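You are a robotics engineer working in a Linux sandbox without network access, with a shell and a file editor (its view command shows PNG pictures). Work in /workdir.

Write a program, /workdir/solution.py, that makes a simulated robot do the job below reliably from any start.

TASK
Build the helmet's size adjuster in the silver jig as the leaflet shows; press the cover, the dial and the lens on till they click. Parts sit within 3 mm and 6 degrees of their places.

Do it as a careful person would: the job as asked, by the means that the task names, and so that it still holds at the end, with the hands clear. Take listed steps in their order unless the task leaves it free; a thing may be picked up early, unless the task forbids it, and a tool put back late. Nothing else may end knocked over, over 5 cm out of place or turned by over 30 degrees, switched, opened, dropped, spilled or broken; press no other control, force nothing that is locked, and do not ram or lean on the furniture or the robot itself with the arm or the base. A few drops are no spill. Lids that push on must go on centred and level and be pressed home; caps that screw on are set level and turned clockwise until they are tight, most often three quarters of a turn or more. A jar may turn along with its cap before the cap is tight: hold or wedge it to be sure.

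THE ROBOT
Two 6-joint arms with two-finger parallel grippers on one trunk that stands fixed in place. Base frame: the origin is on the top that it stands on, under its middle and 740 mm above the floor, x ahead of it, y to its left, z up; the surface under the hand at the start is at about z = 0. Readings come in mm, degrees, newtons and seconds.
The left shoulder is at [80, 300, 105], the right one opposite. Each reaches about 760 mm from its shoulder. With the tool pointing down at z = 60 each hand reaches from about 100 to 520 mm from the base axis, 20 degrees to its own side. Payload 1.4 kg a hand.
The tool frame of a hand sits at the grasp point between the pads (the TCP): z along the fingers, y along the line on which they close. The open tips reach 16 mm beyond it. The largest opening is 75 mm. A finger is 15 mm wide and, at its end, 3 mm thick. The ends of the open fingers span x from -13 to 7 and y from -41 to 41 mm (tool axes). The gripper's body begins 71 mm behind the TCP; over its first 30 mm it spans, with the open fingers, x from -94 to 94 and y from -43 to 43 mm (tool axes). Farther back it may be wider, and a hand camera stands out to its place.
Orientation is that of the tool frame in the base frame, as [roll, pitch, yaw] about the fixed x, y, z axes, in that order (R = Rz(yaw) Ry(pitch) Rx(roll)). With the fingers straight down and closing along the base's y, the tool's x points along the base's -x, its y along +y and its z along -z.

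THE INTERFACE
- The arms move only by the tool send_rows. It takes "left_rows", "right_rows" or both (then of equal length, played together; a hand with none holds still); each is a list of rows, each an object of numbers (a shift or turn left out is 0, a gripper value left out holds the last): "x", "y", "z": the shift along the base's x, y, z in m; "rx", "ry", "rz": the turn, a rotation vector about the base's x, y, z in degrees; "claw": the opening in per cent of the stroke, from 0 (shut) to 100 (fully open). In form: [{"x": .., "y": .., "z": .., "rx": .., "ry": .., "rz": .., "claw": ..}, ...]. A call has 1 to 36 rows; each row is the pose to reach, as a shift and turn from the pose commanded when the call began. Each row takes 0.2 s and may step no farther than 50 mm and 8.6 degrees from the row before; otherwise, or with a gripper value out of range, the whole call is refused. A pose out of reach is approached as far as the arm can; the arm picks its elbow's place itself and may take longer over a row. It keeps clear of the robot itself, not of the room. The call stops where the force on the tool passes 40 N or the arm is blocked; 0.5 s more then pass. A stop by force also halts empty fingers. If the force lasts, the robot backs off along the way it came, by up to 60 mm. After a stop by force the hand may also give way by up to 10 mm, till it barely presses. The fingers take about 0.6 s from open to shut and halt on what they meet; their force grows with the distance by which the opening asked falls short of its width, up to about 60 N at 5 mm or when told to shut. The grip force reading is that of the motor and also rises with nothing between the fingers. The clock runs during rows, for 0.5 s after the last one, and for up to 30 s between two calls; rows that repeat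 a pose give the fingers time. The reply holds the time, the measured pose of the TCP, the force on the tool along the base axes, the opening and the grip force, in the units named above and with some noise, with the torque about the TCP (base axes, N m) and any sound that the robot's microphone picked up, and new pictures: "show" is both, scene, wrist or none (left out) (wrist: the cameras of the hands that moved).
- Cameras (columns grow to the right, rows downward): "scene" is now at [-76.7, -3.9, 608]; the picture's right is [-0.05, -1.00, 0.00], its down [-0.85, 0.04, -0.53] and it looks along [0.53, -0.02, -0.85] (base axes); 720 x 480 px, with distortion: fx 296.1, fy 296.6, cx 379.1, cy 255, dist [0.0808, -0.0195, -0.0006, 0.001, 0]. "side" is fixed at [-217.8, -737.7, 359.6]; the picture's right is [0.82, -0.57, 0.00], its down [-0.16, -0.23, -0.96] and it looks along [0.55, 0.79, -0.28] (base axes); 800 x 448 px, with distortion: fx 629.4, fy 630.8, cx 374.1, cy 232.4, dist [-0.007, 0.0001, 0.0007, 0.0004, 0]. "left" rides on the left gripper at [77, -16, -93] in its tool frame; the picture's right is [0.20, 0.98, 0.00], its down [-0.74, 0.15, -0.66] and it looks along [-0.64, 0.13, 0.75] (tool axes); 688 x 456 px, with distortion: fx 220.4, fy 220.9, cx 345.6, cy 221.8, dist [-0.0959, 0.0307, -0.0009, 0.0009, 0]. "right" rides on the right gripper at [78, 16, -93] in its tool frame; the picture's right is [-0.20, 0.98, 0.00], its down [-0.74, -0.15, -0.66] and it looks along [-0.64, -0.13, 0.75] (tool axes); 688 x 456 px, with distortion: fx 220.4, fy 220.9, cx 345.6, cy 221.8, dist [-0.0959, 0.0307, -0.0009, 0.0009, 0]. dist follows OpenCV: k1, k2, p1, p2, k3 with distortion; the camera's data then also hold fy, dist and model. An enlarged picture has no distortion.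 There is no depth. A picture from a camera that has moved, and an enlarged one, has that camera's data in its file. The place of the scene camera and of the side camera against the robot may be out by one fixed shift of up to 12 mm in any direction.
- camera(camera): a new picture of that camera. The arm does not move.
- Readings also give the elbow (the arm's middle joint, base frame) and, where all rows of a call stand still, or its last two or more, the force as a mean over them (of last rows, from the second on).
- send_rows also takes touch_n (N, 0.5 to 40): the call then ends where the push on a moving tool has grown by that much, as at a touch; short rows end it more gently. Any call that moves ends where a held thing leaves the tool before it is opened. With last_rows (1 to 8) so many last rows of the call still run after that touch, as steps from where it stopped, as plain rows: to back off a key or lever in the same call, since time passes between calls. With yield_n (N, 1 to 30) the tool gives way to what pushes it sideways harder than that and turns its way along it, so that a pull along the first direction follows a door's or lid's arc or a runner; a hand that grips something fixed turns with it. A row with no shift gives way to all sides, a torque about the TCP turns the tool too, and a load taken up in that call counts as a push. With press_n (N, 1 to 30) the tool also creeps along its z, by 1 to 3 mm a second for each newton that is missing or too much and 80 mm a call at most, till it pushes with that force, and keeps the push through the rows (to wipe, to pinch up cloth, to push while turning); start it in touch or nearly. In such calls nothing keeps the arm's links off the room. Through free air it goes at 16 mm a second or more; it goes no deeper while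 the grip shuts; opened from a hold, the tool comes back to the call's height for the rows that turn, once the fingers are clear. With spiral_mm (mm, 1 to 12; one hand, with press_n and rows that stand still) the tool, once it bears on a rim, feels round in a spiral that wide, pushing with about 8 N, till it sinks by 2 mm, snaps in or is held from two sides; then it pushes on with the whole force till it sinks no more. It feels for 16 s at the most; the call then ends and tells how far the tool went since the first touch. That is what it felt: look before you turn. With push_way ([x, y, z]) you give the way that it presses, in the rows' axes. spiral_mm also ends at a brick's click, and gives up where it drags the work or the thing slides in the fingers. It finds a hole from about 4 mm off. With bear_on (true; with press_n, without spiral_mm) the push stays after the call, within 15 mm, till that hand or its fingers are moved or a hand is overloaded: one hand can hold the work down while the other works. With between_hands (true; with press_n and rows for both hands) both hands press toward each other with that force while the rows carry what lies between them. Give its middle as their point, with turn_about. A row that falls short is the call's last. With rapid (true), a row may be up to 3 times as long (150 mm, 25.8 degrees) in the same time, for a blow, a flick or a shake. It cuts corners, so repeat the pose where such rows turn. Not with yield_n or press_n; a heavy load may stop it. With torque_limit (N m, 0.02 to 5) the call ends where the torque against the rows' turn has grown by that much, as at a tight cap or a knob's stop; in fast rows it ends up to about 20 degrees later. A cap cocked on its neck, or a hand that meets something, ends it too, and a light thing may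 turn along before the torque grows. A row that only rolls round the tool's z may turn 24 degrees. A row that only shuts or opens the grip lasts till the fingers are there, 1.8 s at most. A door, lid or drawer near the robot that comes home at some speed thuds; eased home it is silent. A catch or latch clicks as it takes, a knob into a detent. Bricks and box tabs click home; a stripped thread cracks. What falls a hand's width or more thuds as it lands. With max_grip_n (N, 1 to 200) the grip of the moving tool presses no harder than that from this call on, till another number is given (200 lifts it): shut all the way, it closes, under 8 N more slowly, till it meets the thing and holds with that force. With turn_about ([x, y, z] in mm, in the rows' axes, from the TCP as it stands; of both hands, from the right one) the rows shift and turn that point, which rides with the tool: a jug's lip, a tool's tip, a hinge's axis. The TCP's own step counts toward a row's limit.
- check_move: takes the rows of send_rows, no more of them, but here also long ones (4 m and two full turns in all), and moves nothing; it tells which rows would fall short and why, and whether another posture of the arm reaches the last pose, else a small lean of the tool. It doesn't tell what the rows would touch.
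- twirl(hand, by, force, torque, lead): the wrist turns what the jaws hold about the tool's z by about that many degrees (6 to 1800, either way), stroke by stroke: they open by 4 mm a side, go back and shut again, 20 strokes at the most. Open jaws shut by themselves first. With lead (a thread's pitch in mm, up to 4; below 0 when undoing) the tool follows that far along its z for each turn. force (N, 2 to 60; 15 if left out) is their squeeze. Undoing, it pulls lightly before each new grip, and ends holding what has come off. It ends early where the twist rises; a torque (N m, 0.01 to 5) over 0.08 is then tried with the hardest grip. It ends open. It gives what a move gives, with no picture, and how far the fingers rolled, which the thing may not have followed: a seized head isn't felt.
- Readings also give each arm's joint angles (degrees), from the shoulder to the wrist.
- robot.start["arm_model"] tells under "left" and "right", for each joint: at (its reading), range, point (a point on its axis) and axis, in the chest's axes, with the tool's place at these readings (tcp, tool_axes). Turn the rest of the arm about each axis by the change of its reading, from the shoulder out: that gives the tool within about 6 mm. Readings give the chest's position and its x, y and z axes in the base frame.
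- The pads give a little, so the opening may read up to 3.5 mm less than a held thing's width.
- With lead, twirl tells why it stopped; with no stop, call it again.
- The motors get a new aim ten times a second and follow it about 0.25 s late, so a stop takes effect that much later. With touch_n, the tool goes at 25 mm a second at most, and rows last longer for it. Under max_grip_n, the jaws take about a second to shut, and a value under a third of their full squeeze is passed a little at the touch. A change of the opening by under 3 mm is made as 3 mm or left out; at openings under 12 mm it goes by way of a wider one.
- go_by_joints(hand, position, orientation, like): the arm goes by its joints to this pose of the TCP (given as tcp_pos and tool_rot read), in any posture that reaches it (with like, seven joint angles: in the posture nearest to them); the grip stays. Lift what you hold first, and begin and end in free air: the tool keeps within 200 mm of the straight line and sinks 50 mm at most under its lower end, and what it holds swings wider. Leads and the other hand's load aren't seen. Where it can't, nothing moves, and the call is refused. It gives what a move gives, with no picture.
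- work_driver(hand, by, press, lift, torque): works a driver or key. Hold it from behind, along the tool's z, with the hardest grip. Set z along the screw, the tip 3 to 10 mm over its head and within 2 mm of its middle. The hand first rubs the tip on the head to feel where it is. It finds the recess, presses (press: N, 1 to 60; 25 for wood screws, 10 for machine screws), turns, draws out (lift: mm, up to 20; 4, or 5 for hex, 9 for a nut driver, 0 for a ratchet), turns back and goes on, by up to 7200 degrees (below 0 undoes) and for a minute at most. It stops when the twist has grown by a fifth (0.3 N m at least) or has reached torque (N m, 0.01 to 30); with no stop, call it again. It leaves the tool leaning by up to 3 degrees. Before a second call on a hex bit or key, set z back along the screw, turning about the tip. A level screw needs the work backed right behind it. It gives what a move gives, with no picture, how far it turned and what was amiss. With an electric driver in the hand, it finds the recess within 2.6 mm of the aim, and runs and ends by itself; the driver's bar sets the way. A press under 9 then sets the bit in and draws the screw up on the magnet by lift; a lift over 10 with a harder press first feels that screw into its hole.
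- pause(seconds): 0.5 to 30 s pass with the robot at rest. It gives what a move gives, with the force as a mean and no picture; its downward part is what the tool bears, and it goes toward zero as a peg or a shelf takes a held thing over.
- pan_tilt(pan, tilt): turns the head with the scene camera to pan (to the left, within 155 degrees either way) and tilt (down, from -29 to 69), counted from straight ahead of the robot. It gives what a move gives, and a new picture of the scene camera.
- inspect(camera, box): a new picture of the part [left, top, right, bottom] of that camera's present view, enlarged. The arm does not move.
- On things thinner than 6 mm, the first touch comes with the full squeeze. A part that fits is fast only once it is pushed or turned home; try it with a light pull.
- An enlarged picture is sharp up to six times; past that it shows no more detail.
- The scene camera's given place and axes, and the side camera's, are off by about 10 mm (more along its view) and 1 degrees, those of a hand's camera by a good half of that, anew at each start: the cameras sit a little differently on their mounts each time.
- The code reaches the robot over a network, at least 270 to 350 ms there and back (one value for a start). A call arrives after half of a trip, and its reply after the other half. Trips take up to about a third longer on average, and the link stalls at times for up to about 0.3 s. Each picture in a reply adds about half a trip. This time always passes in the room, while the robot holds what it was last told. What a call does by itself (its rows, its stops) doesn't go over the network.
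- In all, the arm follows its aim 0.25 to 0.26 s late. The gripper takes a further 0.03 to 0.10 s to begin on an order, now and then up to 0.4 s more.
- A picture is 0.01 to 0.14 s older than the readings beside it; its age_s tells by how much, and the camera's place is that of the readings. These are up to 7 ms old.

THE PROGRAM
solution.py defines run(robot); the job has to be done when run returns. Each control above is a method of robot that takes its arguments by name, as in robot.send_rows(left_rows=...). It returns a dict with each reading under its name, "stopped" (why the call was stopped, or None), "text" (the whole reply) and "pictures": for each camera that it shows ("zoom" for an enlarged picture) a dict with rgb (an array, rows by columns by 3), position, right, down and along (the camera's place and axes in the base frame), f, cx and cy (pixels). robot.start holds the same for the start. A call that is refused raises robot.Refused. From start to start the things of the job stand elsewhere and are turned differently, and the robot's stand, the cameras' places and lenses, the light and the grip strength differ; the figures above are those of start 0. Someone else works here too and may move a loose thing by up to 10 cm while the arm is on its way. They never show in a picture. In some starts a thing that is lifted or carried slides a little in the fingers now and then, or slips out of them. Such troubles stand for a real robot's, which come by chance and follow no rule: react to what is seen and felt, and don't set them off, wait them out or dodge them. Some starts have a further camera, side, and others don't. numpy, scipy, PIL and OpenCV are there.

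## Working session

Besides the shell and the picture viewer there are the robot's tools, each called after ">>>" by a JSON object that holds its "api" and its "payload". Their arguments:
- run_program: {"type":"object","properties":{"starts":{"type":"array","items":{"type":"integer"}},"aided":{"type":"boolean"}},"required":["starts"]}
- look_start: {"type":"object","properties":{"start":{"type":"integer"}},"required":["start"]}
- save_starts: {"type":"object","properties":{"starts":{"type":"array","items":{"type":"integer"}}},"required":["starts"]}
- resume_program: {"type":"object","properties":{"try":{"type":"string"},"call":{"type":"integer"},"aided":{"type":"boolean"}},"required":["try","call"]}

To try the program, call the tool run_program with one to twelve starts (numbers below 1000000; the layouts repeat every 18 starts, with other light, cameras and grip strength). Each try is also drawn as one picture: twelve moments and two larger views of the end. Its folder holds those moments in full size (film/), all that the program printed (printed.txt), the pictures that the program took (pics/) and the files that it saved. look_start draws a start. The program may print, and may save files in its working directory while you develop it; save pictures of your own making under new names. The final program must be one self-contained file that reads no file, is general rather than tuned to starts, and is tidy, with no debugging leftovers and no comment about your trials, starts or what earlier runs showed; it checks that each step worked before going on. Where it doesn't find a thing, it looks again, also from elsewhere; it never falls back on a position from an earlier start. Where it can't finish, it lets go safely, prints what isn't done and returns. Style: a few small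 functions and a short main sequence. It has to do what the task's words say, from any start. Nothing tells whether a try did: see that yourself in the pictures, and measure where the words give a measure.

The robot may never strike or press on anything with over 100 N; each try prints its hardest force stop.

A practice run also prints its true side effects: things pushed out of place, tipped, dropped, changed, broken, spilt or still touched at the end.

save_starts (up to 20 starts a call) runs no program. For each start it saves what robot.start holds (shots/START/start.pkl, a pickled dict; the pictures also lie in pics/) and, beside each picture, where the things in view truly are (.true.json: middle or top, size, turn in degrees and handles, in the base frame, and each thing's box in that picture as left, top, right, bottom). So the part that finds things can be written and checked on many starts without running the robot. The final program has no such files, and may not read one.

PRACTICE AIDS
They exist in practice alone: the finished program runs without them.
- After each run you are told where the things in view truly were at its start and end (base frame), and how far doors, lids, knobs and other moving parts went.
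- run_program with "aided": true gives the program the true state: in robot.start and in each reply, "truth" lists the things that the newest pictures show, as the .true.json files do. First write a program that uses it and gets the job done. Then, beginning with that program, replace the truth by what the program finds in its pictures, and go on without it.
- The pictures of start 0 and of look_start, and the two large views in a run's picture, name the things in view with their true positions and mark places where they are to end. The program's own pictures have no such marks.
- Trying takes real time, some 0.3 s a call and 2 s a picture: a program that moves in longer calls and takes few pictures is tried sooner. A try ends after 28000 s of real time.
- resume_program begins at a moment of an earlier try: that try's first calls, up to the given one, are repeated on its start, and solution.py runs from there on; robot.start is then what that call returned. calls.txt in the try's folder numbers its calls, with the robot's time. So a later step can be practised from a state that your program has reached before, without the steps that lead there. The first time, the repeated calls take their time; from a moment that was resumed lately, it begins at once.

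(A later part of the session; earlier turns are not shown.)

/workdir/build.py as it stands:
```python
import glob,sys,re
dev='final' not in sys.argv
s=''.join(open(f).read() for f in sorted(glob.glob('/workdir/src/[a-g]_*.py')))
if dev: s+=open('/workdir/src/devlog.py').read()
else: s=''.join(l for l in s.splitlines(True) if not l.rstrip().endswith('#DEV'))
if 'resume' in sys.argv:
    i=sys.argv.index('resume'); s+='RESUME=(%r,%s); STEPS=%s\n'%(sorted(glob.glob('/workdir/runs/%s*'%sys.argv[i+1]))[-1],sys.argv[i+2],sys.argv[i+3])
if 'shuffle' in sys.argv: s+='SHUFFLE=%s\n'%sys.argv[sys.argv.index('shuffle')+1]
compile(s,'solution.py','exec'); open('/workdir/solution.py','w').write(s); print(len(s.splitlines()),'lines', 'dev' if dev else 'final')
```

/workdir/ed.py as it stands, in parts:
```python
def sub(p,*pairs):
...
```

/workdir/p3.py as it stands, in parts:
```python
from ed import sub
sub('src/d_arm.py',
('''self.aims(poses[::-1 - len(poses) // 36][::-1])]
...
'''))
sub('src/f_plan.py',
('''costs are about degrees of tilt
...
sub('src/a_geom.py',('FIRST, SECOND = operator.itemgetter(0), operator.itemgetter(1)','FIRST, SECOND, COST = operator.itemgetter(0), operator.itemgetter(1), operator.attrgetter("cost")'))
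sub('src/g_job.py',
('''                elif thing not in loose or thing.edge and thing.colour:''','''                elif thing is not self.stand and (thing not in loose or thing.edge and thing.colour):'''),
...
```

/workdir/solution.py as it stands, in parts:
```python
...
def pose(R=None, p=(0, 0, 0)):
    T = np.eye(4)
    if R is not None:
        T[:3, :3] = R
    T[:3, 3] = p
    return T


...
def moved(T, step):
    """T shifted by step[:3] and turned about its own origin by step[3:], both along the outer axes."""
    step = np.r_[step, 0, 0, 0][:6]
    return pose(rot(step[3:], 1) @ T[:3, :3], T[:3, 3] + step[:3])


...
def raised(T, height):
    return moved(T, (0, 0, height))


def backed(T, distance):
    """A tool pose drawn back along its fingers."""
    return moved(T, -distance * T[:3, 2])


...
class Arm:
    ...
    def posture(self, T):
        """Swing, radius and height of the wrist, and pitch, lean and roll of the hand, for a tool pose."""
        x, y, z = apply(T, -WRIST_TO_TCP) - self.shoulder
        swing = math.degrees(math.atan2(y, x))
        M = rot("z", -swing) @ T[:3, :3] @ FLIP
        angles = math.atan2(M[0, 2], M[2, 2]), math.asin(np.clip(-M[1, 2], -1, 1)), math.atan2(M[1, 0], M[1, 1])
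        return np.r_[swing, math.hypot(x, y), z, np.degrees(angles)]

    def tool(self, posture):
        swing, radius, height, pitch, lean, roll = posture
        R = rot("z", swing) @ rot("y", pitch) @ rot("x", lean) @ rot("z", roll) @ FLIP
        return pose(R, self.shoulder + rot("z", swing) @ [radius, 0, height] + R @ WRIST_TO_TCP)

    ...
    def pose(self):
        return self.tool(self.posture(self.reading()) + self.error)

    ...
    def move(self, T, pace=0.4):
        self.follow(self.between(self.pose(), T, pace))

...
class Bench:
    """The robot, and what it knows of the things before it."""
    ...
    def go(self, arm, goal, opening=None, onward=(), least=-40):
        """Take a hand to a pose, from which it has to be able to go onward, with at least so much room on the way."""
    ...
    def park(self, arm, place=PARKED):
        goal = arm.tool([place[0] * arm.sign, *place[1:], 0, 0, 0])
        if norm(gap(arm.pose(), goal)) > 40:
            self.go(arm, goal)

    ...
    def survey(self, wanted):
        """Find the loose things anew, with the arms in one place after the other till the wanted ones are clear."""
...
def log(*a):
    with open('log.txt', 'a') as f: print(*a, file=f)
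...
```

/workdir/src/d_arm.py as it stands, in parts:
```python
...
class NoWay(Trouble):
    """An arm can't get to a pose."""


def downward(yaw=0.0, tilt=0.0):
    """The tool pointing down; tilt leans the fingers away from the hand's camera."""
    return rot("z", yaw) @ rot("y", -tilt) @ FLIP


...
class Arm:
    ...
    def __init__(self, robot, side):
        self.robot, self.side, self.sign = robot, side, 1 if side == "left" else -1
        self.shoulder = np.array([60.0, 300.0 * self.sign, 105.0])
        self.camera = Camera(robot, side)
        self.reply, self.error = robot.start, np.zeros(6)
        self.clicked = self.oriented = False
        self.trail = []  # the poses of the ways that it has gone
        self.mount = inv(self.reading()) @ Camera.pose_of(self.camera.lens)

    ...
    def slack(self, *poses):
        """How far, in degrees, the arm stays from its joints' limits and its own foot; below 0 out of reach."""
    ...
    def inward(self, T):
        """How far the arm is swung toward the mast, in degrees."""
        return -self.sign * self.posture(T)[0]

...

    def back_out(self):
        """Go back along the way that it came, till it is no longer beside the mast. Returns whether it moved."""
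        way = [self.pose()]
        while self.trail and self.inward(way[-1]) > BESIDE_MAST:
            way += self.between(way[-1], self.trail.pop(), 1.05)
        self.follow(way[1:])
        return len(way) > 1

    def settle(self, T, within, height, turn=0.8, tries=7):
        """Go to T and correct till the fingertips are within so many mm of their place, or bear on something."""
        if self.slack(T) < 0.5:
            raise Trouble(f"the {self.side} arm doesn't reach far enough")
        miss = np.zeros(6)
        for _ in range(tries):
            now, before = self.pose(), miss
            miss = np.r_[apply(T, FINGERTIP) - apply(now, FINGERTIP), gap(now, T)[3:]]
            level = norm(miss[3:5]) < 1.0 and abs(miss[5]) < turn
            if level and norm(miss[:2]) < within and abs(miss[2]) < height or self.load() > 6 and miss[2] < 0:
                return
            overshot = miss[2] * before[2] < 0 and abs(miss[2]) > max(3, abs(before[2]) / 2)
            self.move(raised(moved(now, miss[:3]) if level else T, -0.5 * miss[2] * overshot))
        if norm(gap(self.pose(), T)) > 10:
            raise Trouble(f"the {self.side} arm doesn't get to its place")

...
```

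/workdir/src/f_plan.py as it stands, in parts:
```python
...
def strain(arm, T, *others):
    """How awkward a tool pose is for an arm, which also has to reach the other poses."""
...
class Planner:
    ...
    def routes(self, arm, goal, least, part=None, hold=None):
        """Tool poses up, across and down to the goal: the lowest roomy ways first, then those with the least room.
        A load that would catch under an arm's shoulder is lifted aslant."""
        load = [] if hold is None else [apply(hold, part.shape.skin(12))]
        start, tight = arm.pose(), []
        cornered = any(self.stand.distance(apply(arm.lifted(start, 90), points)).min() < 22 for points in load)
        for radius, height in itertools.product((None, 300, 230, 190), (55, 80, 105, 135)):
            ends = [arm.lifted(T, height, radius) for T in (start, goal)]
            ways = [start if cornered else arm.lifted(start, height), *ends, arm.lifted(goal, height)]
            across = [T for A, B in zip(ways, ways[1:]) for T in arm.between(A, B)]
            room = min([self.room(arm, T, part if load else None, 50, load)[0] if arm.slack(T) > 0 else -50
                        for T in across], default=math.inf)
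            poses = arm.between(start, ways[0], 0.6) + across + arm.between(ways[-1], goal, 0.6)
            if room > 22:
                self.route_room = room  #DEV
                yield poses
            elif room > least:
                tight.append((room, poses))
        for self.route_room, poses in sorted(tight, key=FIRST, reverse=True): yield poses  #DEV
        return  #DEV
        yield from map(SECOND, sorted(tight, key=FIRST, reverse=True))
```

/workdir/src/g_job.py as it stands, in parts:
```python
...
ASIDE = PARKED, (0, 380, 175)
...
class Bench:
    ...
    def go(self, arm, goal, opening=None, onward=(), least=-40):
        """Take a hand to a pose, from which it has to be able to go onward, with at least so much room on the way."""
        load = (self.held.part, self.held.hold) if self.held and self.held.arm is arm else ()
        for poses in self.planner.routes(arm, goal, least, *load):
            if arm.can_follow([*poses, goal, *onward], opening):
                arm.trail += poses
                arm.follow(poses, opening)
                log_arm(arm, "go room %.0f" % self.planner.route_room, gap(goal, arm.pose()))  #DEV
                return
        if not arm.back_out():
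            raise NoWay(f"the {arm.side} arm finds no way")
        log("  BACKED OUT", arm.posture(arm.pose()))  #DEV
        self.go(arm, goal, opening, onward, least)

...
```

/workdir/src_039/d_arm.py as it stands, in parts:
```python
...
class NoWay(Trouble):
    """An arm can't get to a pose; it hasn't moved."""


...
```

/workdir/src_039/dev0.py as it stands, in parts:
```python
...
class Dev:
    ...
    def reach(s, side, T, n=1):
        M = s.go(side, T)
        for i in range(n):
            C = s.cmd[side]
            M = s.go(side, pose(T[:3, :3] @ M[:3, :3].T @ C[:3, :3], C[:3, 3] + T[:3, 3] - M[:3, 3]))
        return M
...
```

>>> {"api": "run_program", "payload": {"starts": [208]}}

```text
start 208: the program ran to its end; ended at 57 s after 18 calls; force stops 0; side effects: none; picture: runs/045_start208/film.png
truly, at the start (base frame, mm): adjuster housing middle [347.0, 62.0, 13.0], turned 116.0 degrees; toothed band middle [182.0, 35.0, 16.0], turned 67.0 degrees; toothed band middle [366.0, 266.0, 19.0], turned -79.0 degrees; pinion middle [375.0, -398.0, 12.0], turned 6.0 degrees; ratchet ring middle [305.0, -270.0, 18.0], turned -90.0 degrees; brass spacer middle [305.0, -330.0, 17.0], turned -90.0 degrees; lamp board middle [426.0, -401.0, 5.0], turned 167.0 degrees; adjuster cover middle [123.0, 53.0, 5.0], turned -6.0 degrees; ribbed dial middle [60.0, -111.0, 10.0], turned 57.0 degrees; lamp lens middle [209.0, -205.0, 6.0], turned -13.0 degrees; leaflet middle [494.0, -124.0, 133.0], turned -91.0 degrees
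truly, at the end (base frame, mm): adjuster housing middle [347.0, 62.0, 13.0], turned 116.0 degrees; toothed band middle [182.0, 35.0, 16.0], turned 67.0 degrees; toothed band middle [366.0, 266.0, 19.0], turned -79.0 degrees; pinion middle [375.0, -398.0, 12.0], turned 6.0 degrees; ratchet ring middle [305.0, -270.0, 18.0], turned -90.0 degrees; brass spacer middle [305.0, -330.0, 17.0], turned -90.0 degrees; lamp board middle [426.0, -401.0, 5.0], turned 167.0 degrees; adjuster cover middle [123.0, 53.0, 5.0], turned -6.0 degrees; ribbed dial middle [60.0, -111.0, 10.0], turned 57.0 degrees; lamp lens middle [209.0, -205.0, 6.0], turned -13.0 degrees
[-108.8  196.3   71.5   13.1   29.1  -66.4]
[-108.8  196.0   71.0   13.2   29.1  -66.4]
[119.8 279.4 180.9   0.1   0.1  -0.4]
```

```bash
cd /workdir && cat runs/045_start208/log.txt | cut -c1-260 | sed 's/  */ /g'; cut -c1-250 runs/045_start208/trace.txt | sed 's/  */ /g'
```

```text
 go room 68 [ 0.3 0.5 -0.8 -0.2 -0.1 0.1] F [-1.2, 0.5, 0.5] open 75.0
 go room 68 [ 1.2 -1.2 -0.7 0.1 -0.2 0.1] F [1.9, 1.5, -0.7] open 75.0
 stand 0.90 [-2.3 3.0 8.0 0.6 -0.9 0.0]
 #1 search leaflet 5.4 (400,-123,0 t1); jig 5.4 (241,10,-1 t0); rail tray 3.9 (321,290,-1 t0); peg tray 4.8 (304,-269,0 t0); housing 4.0 (347,62,0 t0); left band 2.7 (185,35,8 t13); right band 1.2 (367,266,11 t0); pinion 2.3 (374,-397,-0 t0); cover 5.1 (125,5
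 go room 16 [-0.0 -0.2 2.3 -0.3 0.4 0.2] F [-0.5, 0.5, 0.6] open 45.0
 go room 17 [ 0.6 -0.7 1.0 -0.1 0.0 -0.6] F [-0.3, 0.1, 0.3] open 45.0cut: runs/045_start208/trace.txt: No such file or directory
```

```bash
cd /workdir && python build.py && cat >> solution.py <<'E'

def run(robot):
    bench = Bench(robot)
    bench.survey(bench.things)
    arm = bench.arms[0]
    P = lambda p, r: pose(Rotation.from_euler("xyz", r, degrees=True).as_matrix(), p)
    bench.go(arm, P((121.6, 120.2, 55.9), (-178.5, -32.1, 0.7)), 45)
    print(arm.posture(arm.pose()))
    for p in (-108.8, 188, 72, 13, 29, -66), (-118, 190, 85, 17.6, 28.4, -57.6), (-117.8, 204.8, 85, 17.6, 28.4, -57.6):
        arm.move(arm.tool(p))
        print(arm.posture(arm.pose()))
    bench.park(arm)
    print(arm.posture(arm.pose()))
E
```

```text
1876 lines dev
```

>>> {"api": "run_program", "payload": {"starts": [208]}}

```text
start 208: the program crashed; ended at 53 s after 26 calls; force stops 0; side effects: none; picture: runs/046_start208/film.png
truly, at the start (base frame, mm): adjuster housing middle [347.0, 62.0, 13.0], turned 116.0 degrees; toothed band middle [182.0, 35.0, 16.0], turned 67.0 degrees; toothed band middle [366.0, 266.0, 19.0], turned -79.0 degrees; pinion middle [375.0, -398.0, 12.0], turned 6.0 degrees; ratchet ring middle [305.0, -270.0, 18.0], turned -90.0 degrees; brass spacer middle [305.0, -330.0, 17.0], turned -90.0 degrees; lamp board middle [426.0, -401.0, 5.0], turned 167.0 degrees; adjuster cover middle [123.0, 53.0, 5.0], turned -6.0 degrees; ribbed dial middle [60.0, -111.0, 10.0], turned 57.0 degrees; lamp lens middle [209.0, -205.0, 6.0], turned -13.0 degrees; leaflet middle [494.0, -124.0, 133.0], turned -91.0 degrees
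truly, at the end (base frame, mm): adjuster housing middle [347.0, 62.0, 13.0], turned 116.0 degrees; toothed band middle [182.0, 35.0, 16.0], turned 67.0 degrees; toothed band middle [366.0, 266.0, 19.0], turned -79.0 degrees; pinion middle [375.0, -398.0, 12.0], turned 6.0 degrees; ratchet ring middle [305.0, -270.0, 18.0], turned -90.0 degrees; brass spacer middle [305.0, -330.0, 17.0], turned -90.0 degrees; lamp board middle [426.0, -401.0, 5.0], turned 167.0 degrees; adjuster cover middle [123.0, 53.0, 5.0], turned -6.0 degrees; ribbed dial middle [60.0, -111.0, 10.0], turned 57.0 degrees; lamp lens middle [209.0, -205.0, 6.0], turned -13.0 degrees
[-108.7  197.0   72.1   13.2   28.9  -66.5]
[-108.8  188.5   69.8   13.6   29.1  -66.2]
[-117.9  189.0   84.7   17.2   28.9  -57.7]
[-118.1  203.5   85.7   17.5   28.6  -57.6]
Traceback (most recent call last):
  File "solution.py", line 1888, in run
    bench.park(arm)
    ~~~~~~~~~~^^^^^
  File "solution.py", line 1295, in park
    self.go(arm, goal)
    ~~~~~~~^^^^^^^^^^^
  File "solution.py", line 1280, in go
    if not arm.back_out():
           ~~~~~~~~~~~~^^
  File "solution.py", line 789, in back_out
    self.follow(way[1:])
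    ~~~~~~~~~~~^^^^^^^^^
  File "solution.py", line 779, in follow
    raise Trouble(f"the {self.side} arm was held up")
<run_path>.Trouble: the left arm was held up
```

```bash
cd /workdir && cat runs/046_start208/log.txt | cut -c1-260 | sed 's/  */ /g'
```

```text
 go room 68 [ 0.3 0.5 -0.8 -0.2 -0.1 0.1] F [-1.2, 0.5, 0.5] open 75.0
 go room 68 [ 1.2 -1.2 -0.7 0.1 -0.2 0.1] F [1.9, 1.5, -0.7] open 75.0
 stand 0.90 [-2.3 3.0 8.0 0.6 -0.9 0.0]
 #1 search leaflet 5.4 (400,-123,0 t1); jig 5.4 (241,10,-1 t0); rail tray 3.9 (321,290,-1 t0); peg tray 4.8 (304,-269,0 t0); housing 4.0 (347,62,0 t0); left band 2.7 (185,35,8 t13); right band 1.2 (367,266,11 t0); pinion 2.3 (374,-397,-0 t0); cover 5.1 (125,5
 go room 16 [-0.4 -0.3 2.4 -0.0 0.6 0.3] F [0.6, 1.4, 0.2] open 45.0
 CHECK 23 [120.0 280.0 180.0 0.0 -0.0 0.0] left hand would fall short: row 3, 4, 5, 6, 7, 8, 9, 10, 11, 12, 13, 14, 15, 16, 17, 18, 19, 20, 21, 22, 23 (row 3: the arm would meet the robot's body; short by 26.0 mm and 12.0 degrees; another posture of the 
 CHECK 22 [120.0 280.0 180.0 0.0 -0.0 0.0] left hand would fall short: row 2, 3, 4, 5, 6, 7, 8, 9, 10, 11, 12, 13, 14, 15, 16, 17, 18, 19, 20, 21, 22 (row 2: the arm would meet the robot's body; short by 11.0 mm and 4.0 degrees; another posture of the ar
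 CHECK 21 [120.0 280.0 180.0 0.0 -0.0 0.0] left hand would fall short: row 1, 2, 3, 4, 5, 6, 7, 8, 9, 10, 11, 12, 13, 14, 15, 16, 17, 18, 19, 20, 21 (row 1: the arm would meet the robot's body; short by 7.0 mm and 3.0 degrees; another posture of the arm 
 CHECK 21 [120.0 280.0 180.0 0.0 -0.0 0.0] left hand would fall short: row 1, 2, 3, 4, 5, 6, 7, 8, 9, 10, 11, 12, 13, 14, 15, 16, 17, 18, 19, 20, 21 (row 1: the arm would meet the robot's body; short by 6.0 mm and 3.0 degrees; another posture of the arm 
 CHECK 23 [120.0 280.0 180.0 0.0 -0.0 0.0] left hand would fall short: row 2, 3, 4, 5, 6, 7, 8, 9, 10, 11, 12, 13, 14, 15, 16, 17, 18, 19, 20, 21, 22, 23 (row 2: the arm would meet the robot's body; short by 15.0 mm and 6.0 degrees; another posture of th
 CHECK 24 [120.0 280.0 180.0 0.0 -0.0 0.0] left hand would fall short: row 2, 3, 4, 5, 6, 7, 8, 9, 10, 11, 12, 13, 14, 15, 16, 17, 18, 19, 20, 21, 22, 23, 24 (row 2: the arm would meet the robot's body; short by 11.0 mm and 0.0 degrees; another posture o
 CHECK 22 [120.0 280.0 180.0 0.0 -0.0 0.0] left hand would fall short: row 1, 2, 3, 4, 5, 6, 7, 8, 9, 10, 11, 12, 13, 14, 15, 16, 17, 18, 19, 20, 21, 22 (row 1: the arm would meet the robot's body; short by 11.0 mm and 4.0 degrees; another posture of the
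 CHECK 23 [120.0 280.0 180.0 0.0 -0.0 0.0] left hand would fall short: row 2, 3, 4, 5, 6, 7, 8, 9, 10, 11, 12, 13, 14, 15, 16, 17, 18, 19, 20, 21, 22, 23 (row 2: the arm would meet the robot's body; short by 11.0 mm and 4.0 degrees; another posture of th
```

```bash
cd /workdir && python - <<'E'
from ed import sub
s=open('src/d_arm.py').read()
i=s.index('    def back_out(self):'); j=s.index('    def settle(self, T, within')
open('src/d_arm.py','w').write(s[:i]+s[j:])
sub('src/d_arm.py',
('''        self.trail = []  # the poses of the ways that it has gone
''',''),
('''    """An arm can't get to a pose."""''','''    """An arm can't get to a pose; it hasn't moved."""'''))
sub('src/g_job.py',
('''                arm.trail += poses
''',''),
('''        if not arm.back_out():
            raise NoWay(f"the {arm.side} arm finds no way")
        log("  BACKED OUT", arm.posture(arm.pose()))  #DEV
        self.go(arm, goal, opening, onward, least)
''','''        raise NoWay(f"the {arm.side} arm finds no way")
'''))
sub('src/f_plan.py',
('''            room = min([self.room(arm, T, part if load else None, 50, load)[0] if arm.slack(T) > 0 else -50
                        for T in across], default=math.inf)
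''','''            room = min([self.room(arm, T, part if load else None, 50, load)[0] for T in across], default=math.inf)
            if across and arm.slack(*across) < 0:
                room = min(room, -30) + 0.01 * min(room, 100)
'''))
E
python build.py && cat >> solution.py <<'E'

def run(robot):
    bench = Bench(robot)
    bench.survey(bench.things)
    rng = np.random.default_rng(2); n = 0
    while n < 70:
        arm = bench.arms[n % 2]
        T = pose(downward(rng.uniform(0, 360), rng.choice([0, 8, -8, 16, -16, 24, -24, 32, -32, 40])), (rng.uniform(-30, 170), arm.sign * rng.uniform(-150, 230), 26))
        if arm.inward(T) < 78 or strain(arm, T, backed(T, 40), raised(T, 22)) == math.inf or bench.planner.room(arm, T, None, 45)[0] < -5: continue
        n += 1
        log('TRY', n, arm.side, arm.posture(T), T[:3, 3], 'room %.0f' % bench.planner.room(arm, T, None, 45)[0])
        try: bench.go(arm, backed(T, 35), 45, onward=[T, raised(T, 28)])
        except NoWay: log('NOWAY IN'); continue
        try:
            arm.move(T); arm.move(raised(arm.pose(), 28) if n % 4 < 2 else backed(arm.pose(), 32))
            bench.park(arm, ASIDE[1]); log('OUT')
        except Trouble as t:
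            log('STUCK', t)
            P = arm.tool([0, 380, 175, 0, 0, 0])
            try:
                arm.reply = robot.go_by_joints(hand=arm.side, position=P[:3, 3].tolist(), orientation=Rotation.from_matrix(P[:3, :3]).as_euler('xyz', degrees=True).tolist())
                log('BY JOINTS', arm.reply['text'][:100], arm.reply[arm.side + '_joint angles'])
            except robot.Refused as e:
                log('REFUSED', e); return
E
```

```text
1864 lines dev
```

>>> {"api": "run_program", "payload": {"starts": [203]}}

```text
start 203: the program crashed; ended at 1066 s after 514 calls; force stops 0; side effects: none; picture: runs/047_start203/film.png
truly, at the start (base frame, mm): adjuster housing middle [186.0, 381.0, 13.0], turned 109.0 degrees; toothed band middle [466.0, 376.0, 19.0], turned 75.0 degrees; toothed band middle [245.0, 82.0, 7.0], turned 105.0 degrees; pinion middle [411.0, 50.0, 12.0], turned -120.0 degrees; ratchet ring middle [409.0, -202.0, 14.0], turned -94.0 degrees; brass spacer middle [405.0, -280.0, 17.0], turned -90.0 degrees; lamp board middle [418.0, -64.0, 5.0], turned -134.0 degrees; adjuster cover middle [291.0, 430.0, 5.0], turned -146.0 degrees; ribbed dial middle [253.0, -275.0, 10.0], turned 62.0 degrees; lamp lens middle [223.0, -203.0, 6.0], turned 83.0 degrees; leaflet middle [618.0, 0.0, 133.0], turned -101.0 degrees
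truly, at the end (base frame, mm): adjuster housing middle [186.0, 381.0, 13.0], turned 109.0 degrees; toothed band middle [466.0, 376.0, 19.0], turned 75.0 degrees; toothed band middle [245.0, 82.0, 7.0], turned 105.0 degrees; pinion middle [411.0, 50.0, 12.0], turned -120.0 degrees; ratchet ring middle [409.0, -202.0, 14.0], turned -94.0 degrees; brass spacer middle [405.0, -280.0, 17.0], turned -90.0 degrees; lamp board middle [418.0, -64.0, 5.0], turned -134.0 degrees; adjuster cover middle [291.0, 430.0, 5.0], turned -146.0 degrees; ribbed dial middle [253.0, -275.0, 10.0], turned 62.0 degrees; lamp lens middle [223.0, -203.0, 6.0], turned 83.0 degrees; leaflet middle [618.0, 0.0, 133.0], turned -101.0 degrees
Traceback (most recent call last):
  File "solution.py", line 1876, in run
    try: bench.go(arm, backed(T, 35), 45, onward=[T, raised(T, 28)])
         ~~~~~~~~^^^^^^^^^^^^^^^^^^^^^^^^^^^^^^^^^^^^^^^^^^^^^^^^^^^
  File "solution.py", line 1268, in go
    arm.follow(poses, opening)
    ~~~~~~~~~~^^^^^^^^^^^^^^^^
  File "solution.py", line 778, in follow
    raise Trouble(f"the {self.side} arm was held up")
<run_path>.Trouble: the right arm was held up
```

```bash
cd /workdir && awk '/CHECK/{c++; next} /go room/{printf " [%d] go %s", c, $3; c=0; next} /TRY/{printf "\n%s", $0; c=0; next} {printf " [%d] %s", c, substr($0,1,120)}' runs/047_start203/log.txt | sed 's/  */ /g'
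```

```text
 [0] go 68 [0] go 68 [0] stand 0.91 [14.6 11.6 1.6 0.1 -0.6 -0.4] [0] #1 search leaflet 5.1 (524,19,1 t1); jig 5.8 (340,60,-1 t0); rail tray 4.4 (420,339,-1 t1); peg tray 5.4 (403,-219,0 t
TRY 1 left [-89.8 417.9 79.6 4.7 6.5 -53.9] [115.7 -78.6 26.0] room 12 [0] go 32 [0] go 40 [0] OUT
TRY 2 right [ 81.9 252.2 79.6 7.1 3.7 -27.6] [ 56.5 -104.3 26.0] room 7 [0] go 23 [0] go 22 [0] OUT
TRY 3 left [-99.7 203.7 87.3 0.0 -0.0 -98.1] [67.7 85.7 26.0] room 2 [0] go 8 [0] go 7 [0] OUT
TRY 4 right [ 87.8 445.1 93.0 -11.7 11.0 42.8] [ 74.7 147.4 26.0] room -3 [1] go 44 [0] go 25 [0] OUT
TRY 5 left [-84.5 166.6 76.7 -26.1 -31.4 -46.8] [21.0 85.9 26.0] room 7 [0] go 18 [0] go 23 [0] OUT
TRY 6 right [ 84.1 178.8 93.0 -6.1 -14.8 -67.4] [ 81.9 -121.2 26.0] room 12 [0] go 31 [0] go 31 [0] OUT
TRY 7 left [-113.5 168.8 91.8 1.4 7.9 100.2] [-27.2 149.9 26.0] room 12 [0] go 9 [0] go 9 [0] OUT
TRY 8 right [ 81.3 326.9 76.7 -30.0 27.8 39.0] [64.7 81.0 26.0] room 1 [0] go 25 [0] go 26 [0] OUT
TRY 9 left [-80.9 412.6 90.8 -22.4 8.9 20.6] [ 139.4 -130.9 26.0] room -0 [0] go 19 [0] go 25 [0] OUT
TRY 10 right [ 82.1 410.4 93.0 -14.0 7.9 28.9] [115.0 109.8 26.0] room 12 [0] go 34 [0] go 28 [0] OUT
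TRY 11 left [-78.7 374.5 79.6 7.8 -1.6 11.6] [107.3 -5.8 26.0] room -3 [0] go 29 [0] go 26 [0] OUT
TRY 12 right [104.2 169.0 87.3 0.0 -0.0 91.8] [ 60.7 -124.0 26.0] room 13 [0] go 22 [0] go 22 [0] OUT
TRY 13 left [-81.4 266.8 93.0 -3.0 -15.7 -79.2] [96.5 35.1 26.0] room -4 [0] go 29 [0] go 28 [0] OUT
TRY 14 right [ 87.8 406.0 55.0 17.6 -16.6 41.9] [148.0 25.9 26.0] room 12 [0] go 27 [0] go 32 [0] OUT
TRY 15 left [-108.1 206.5 68.7 13.5 -8.7 32.0] [-26.9 188.9 26.0] room -2 [13] NOWAY IN
TRY 16 right [112.8 168.3 38.7 -6.8 -31.3 102.9] [ 98.9 -75.1 26.0] room 13 [0] go 10 [0] go 18 [0] OUT
TRY 17 left [-93.9 409.9 90.8 -18.9 -15.1 -37.2] [ 13.3 -128.9 26.0] room -2 [0] go 21 [0] go 26 [0] OUT
TRY 18 right [ 89.6 172.0 87.3 0.0 -0.0 -103.2] [ 18.4 -117.6 26.0] room 11 [0] go -5 [0] go -5 [0] OUT
TRY 19 left [-108.3 173.6 91.8 -4.7 -6.5 -54.3] [ 25.0 141.3 26.0] room 12 [0] go 9 [0] go 8 [0] OUT
TRY 20 right [106.9 178.5 79.6 5.9 -5.4 42.0] [ 65.5 -163.4 26.0] room 3 [12] NOWAY IN
TRY 21 left [-101.2 184.9 91.8 -2.4 7.6 72.4] [ 6.1 128.4 26.0] room 12 [0] go 24 [0] go 24 [0] OUT
TRY 22 right [ 79.5 321.9 93.0 -8.4 13.7 58.2] [115.9 18.9 26.0] room -3 [0] go 22 [0] go 29 [0] OUT
TRY 23 left [-80.3 176.4 68.7 8.6 -13.6 57.2] [ 7.9 159.3 26.0] room 12 [0] go 33 [0] go 38 [0] OUT
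TRY 24 right [ 86.4 382.6 93.0 -1.7 15.9 83.7] [80.7 82.4 26.0] room -3 [0] go 18 [0] go 24 [0] OUT
TRY 25 left [-81.9 273.1 79.6 8.0 -0.3 2.0] [86.7 95.3 26.0] room 3 [0] go 23 [0] go 32 [0] OUT
TRY 26 right [ 79.7 386.2 79.6 0.2 8.0 -88.6] [63.4 90.3 26.0] room -0 [0] go 18 [0] go 17 [0] OUT
TRY 27 left [-108.4 170.3 68.7 7.9 14.0 -60.2] [ 92.8 154.4 26.0] room 12 [8] go -30 [0] go 22 [0] OUT
TRY 28 right [107.7 155.1 87.3 0.0 -0.0 -80.3] [ -26.3 -172.6 26.0] room 13 [0] go 22 [0] go 31 [0] OUT
TRY 29 left [-86.7 444.9 87.3 0.0 -0.0 80.3] [ 42.0 -139.3 26.0] room 13 [0] go 34 [0] go 34 [0] OUT
TRY 30 right [124.6 162.6 90.8 -6.3 -23.2 -74.3] [ -14.3 -145.4 26.0] room 12 [0] go 18 [0] go 17 [0] OUT
TRY 31 left [-79.3 391.2 79.6 0.8 -8.0 84.1] [ 66.3 -90.0 26.0] room -4 [0] go 16 [0] go 22 [0] OUT
TRY 32 right [ 94.7 450.4 91.8 -7.1 3.7 27.8] [ 33.8 131.7 26.0] room -0 [0] go 23 [0] go 33 [0] OUT
TRY 33 left [-94.2 391.3 85.3 -11.8 -30.0 -67.3] [ -18.0 -103.6 26.0] room -4 [0] go 15 [0] go 23 [0] OUT
TRY 34 right [ 82.7 317.8 55.0 24.0 -0.7 1.6] [ 90.1 -92.2 26.0] room -1 [3] go 3 [0] go 31 [0] OUT
TRY 35 left [-81.5 158.1 87.3 0.0 -0.0 -64.8] [119.9 168.0 26.0] room 11 [0] go 26 [0] go 29 [0] OUT
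TRY 36 right [ 93.5 438.1 93.0 5.1 -15.2 -108.8] [ 36.8 136.4 26.0] room 12 [0] go 24 [0] go 36 [0] OUT
TRY 37 left [-85.3 238.9 68.7 13.3 9.0 -33.6] [123.5 138.2 26.0] room 6 [0] go 20 [0] go 29 [0] OUT
TRY 38 right [ 86.8 447.8 68.7 0.7 16.0 -87.5] [ -3.5 148.2 26.0] room 12 [16] NOWAY IN
TRY 39 left [-124.1 227.5 38.7 13.0 29.5 -64.9] [55.0 84.6 26.0] room -5 [4] go -30 [5] go -30 [0] OUT
TRY 40 right [ 79.1 315.1 79.6 7.4 3.0 -21.6] [ 83.4 -46.7 26.0] room -4 [0] go 22 [0] go 32 [0] OUT
TRY 41 left [-78.7 232.0 87.3 0.0 -0.0 -43.4] [128.8 109.7 26.0] room 11 [0] go 22 [0] go 34 [0] OUT
TRY 42 right [118.1 169.2 93.0 0.9 -16.0 -93.2] [ -16.4 -149.2 26.0] room 12 [0] go 19 [0] go 19 [0] OUT
TRY 43 left [-96.7 446.9 79.6 3.1 7.4 -67.4] [ 72.4 -125.7 26.0] room -5 [0] go 11 [0] go 22 [0] OUT
TRY 44 right [102.7 185.1 55.0 10.2 -21.8 64.2] [ 125.1 -140.1 26.0] room 12 [0] go 16 [0] go 24 [0] OUT
TRY 45 left [-78.4 439.1 91.8 -3.2 7.3 66.3] [ 128.4 -125.9 26.0] room 12 [0] go 26 [0] go 31 [0] OUT
TRY 46 right [ 83.3 368.7 93.0 -7.7 14.0 60.7] [100.0 68.3 26.0] room 12 [0] go 26 [0] go 33 [0] OUT
TRY 47 left [-88.9 223.8 55.0 11.1 21.4 -61.7] [160.1 125.6 26.0] room 5 [0] go 27 [0] go 28 [0] OUT
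TRY 48 right [ 82.4 400.9 87.3 0.0 -0.0 28.7] [128.6 56.4 26.0] room 13 [0] go 37 [0] go 32 [0] OUT
TRY 49 left [-80.6 433.5 90.8 -8.3 -22.6 -69.3] [ 106.7 -140.7 26.0] room 12 [0] go 31 [0] go 32 [0] OUT
TRY 50 right [ 96.4 181.1 93.0 5.6 -15.0 -110.8] [ 43.2 -120.9 26.0] room 8 [0] go -12 [0] go -12 [0] OUT
TRY 51 left [-78.8 231.3 90.8 -23.0 7.0 16.1] [117.9 49.0 26.0] room 12 [0] go 27 [0] go 34 [0] OUT
TRY 52 right [ 80.2 375.4 91.8 -2.1 7.7 74.7] [142.7 61.2 26.0] room 12 [0] go 25 [0] go 31 [0] OUT
TRY 53 left [-82.6 455.9 87.3 0.0 -0.0 -40.2] [ 142.3 -115.2 26.0] room 13 [0] go 32 [0] go 36 [0] OUT
TRY 54 right [ 78.9 267.7 79.6 6.9 4.0 -30.2] [ 67.3 -87.3 26.0] room 9 [0] go 23 [0] go 25 [0] OUT
TRY 55 left [-86.2 240.7 55.0 21.1 11.8 -27.9] [123.7 156.5 26.0] room 1 [0] go 13 [0] go 27 [0] OUT
TRY 56 right [ 88.1 405.5 93.0 2.3 -15.8 -98.5] [ 77.0 104.7 26.0] room 12 [0] go 26 [0] go 26 [0] OUT
TRY 57 left [-97.1 424.4 91.8 0.4 -8.0 -92.6] [ 27.8 -124.6 26.0] room 0 [0] go 20 [0] go 33 [0] OUT
TRY 58 right [ 80.4 385.7 76.7 -39.3 -8.2 -9.9] [152.5 148.0 26.0] room 4 [0] go 12 [0] go 25 [0] OUT
TRY 59 left [-130.1 167.3 55.0 12.1 20.9 -59.1] [ 57.8 150.6 26.0] room 12 [8] go -30 [8] go -30 [0] OUT
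TRY 60 right [ 82.0 294.7 68.7 15.6 3.5 -12.5] [ 69.4 -90.5 26.0] room -2 [0] go 15 [0] go 25 [0] OUT
TRY 61 left [-107.1 209.9 55.0 3.0 23.8 -82.6] [104.3 80.0 26.0] room -4 [12] NOWAY IN
TRY 62 right [ 82.5 436.4 91.8 -6.1 5.2 40.2] [128.0 115.6 26.0] room 12 [0] go 34 [0] go 28 [0] OUT
TRY 63 left [-104.7 168.7 93.0 -0.8 16.0 87.1] [ 20.4 135.8 26.0] room 12 [0] go 26 [0] go 25 [0] OUT
TRY 64 right [ 85.3 426.6 91.8 -7.8 1.8 13.1] [ 97.7 105.0 26.0] room 12 [0] go 43 [0] go 34 [0] OUT
TRY 65 left [-120.2 169.0 87.3 0.0 -0.0 -43.4] [ 17.2 166.3 26.0] room -1 [0] go 8 [0] go 7 [0] OUT
TRY 66 right [ 93.5 449.5 91.8 0.1 -8.0 -91.0] [ 12.3 147.8 26.0] room 12 [0] go 24 [0] go 26 [0] OUT
TRY 67 left [-98.8 195.4 38.7 -0.9 32.0 -91.7] [153.6 84.7 26.0] room 5 [0] go 16 [0] go 12 [0] OUT
TRY 68 right [ 93.5 166.4 76.7 -24.2 32.9 50.4] [-14.3 -98.6 26.0] room 5 [0] go 24 [0] go 9 [0] OUT
TRY 69 left [-117.2 201.7 38.7 1.9 31.9 -86.4] [82.2 69.3 26.0] room -3 [6] go -30 [8] go -30 [0] OUT
TRY 70 right [124.2 172.0 90.8 -2.3 -23.9 -84.2] [ -15.4 -140.3 26.0] room 12
```

```bash
cd /workdir && python - <<'E'
from ed import sub
sub('src/f_plan.py',
('''            if across and arm.slack(*across) < 0:
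                room = min(room, -30) + 0.01 * min(room, 100)
''','''            if room > 0 and across and arm.slack(*across) < 0:
                room /= 100
'''),
('''        """Tool poses up, across and down to the goal: the lowest roomy ways first, then those with the least room.
        A load that would catch under an arm's shoulder is lifted aslant."""''',
'''        """Tool poses up, across and down to the goal: the lowest roomy ways first, then tight ones and those that
        seem beyond the arm's reach. A load that would catch under an arm's shoulder is lifted aslant."""'''))
E
sed -n '/def routes/,$p' src/f_plan.py; grep -h "go room" runs/03[3-8]*/log.txt | awk '{print ($3<-20)?"<-20":($3<0)?"<0":($3<22)?"<22":"ok"}' | sort | uniq -c; grep -E "go room -" runs/03[3-8]*/log.txt | cut -c1-80
```

```text
    def routes(self, arm, goal, least, part=None, hold=None):
        """Tool poses up, across and down to the goal: the lowest roomy ways first, then tight ones and those that
        seem beyond the arm's reach. A load that would catch under an arm's shoulder is lifted aslant."""
        load = [] if hold is None else [apply(hold, part.shape.skin(12))]
        start, tight = arm.pose(), []
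        cornered = any(self.stand.distance(apply(arm.lifted(start, 90), points)).min() < 22 for points in load)
        for radius, height in itertools.product((None, 300, 230, 190), (55, 80, 105, 135)):
            ends = [arm.lifted(T, height, radius) for T in (start, goal)]
            ways = [start if cornered else arm.lifted(start, height), *ends, arm.lifted(goal, height)]
            across = [T for A, B in zip(ways, ways[1:]) for T in arm.between(A, B)]
            room = min([self.room(arm, T, part if load else None, 50, load)[0] for T in across], default=math.inf)
            if room > 0 and across and arm.slack(*across) < 0:
                room /= 100
            poses = arm.between(start, ways[0], 0.6) + across + arm.between(ways[-1], goal, 0.6)
            if room > 22:
                self.route_room = room  #DEV
                yield poses
            elif room > least:
                tight.append((room, poses))
        for self.route_room, poses in sorted(tight, key=FIRST, reverse=True): yield poses  #DEV
        return  #DEV
        yield from map(SECOND, sorted(tight, key=FIRST, reverse=True))
     16 <22
   1785 ok
```

```bash
cd /workdir && python build.py && cp -r src src_048
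```

```text
1864 lines dev
```

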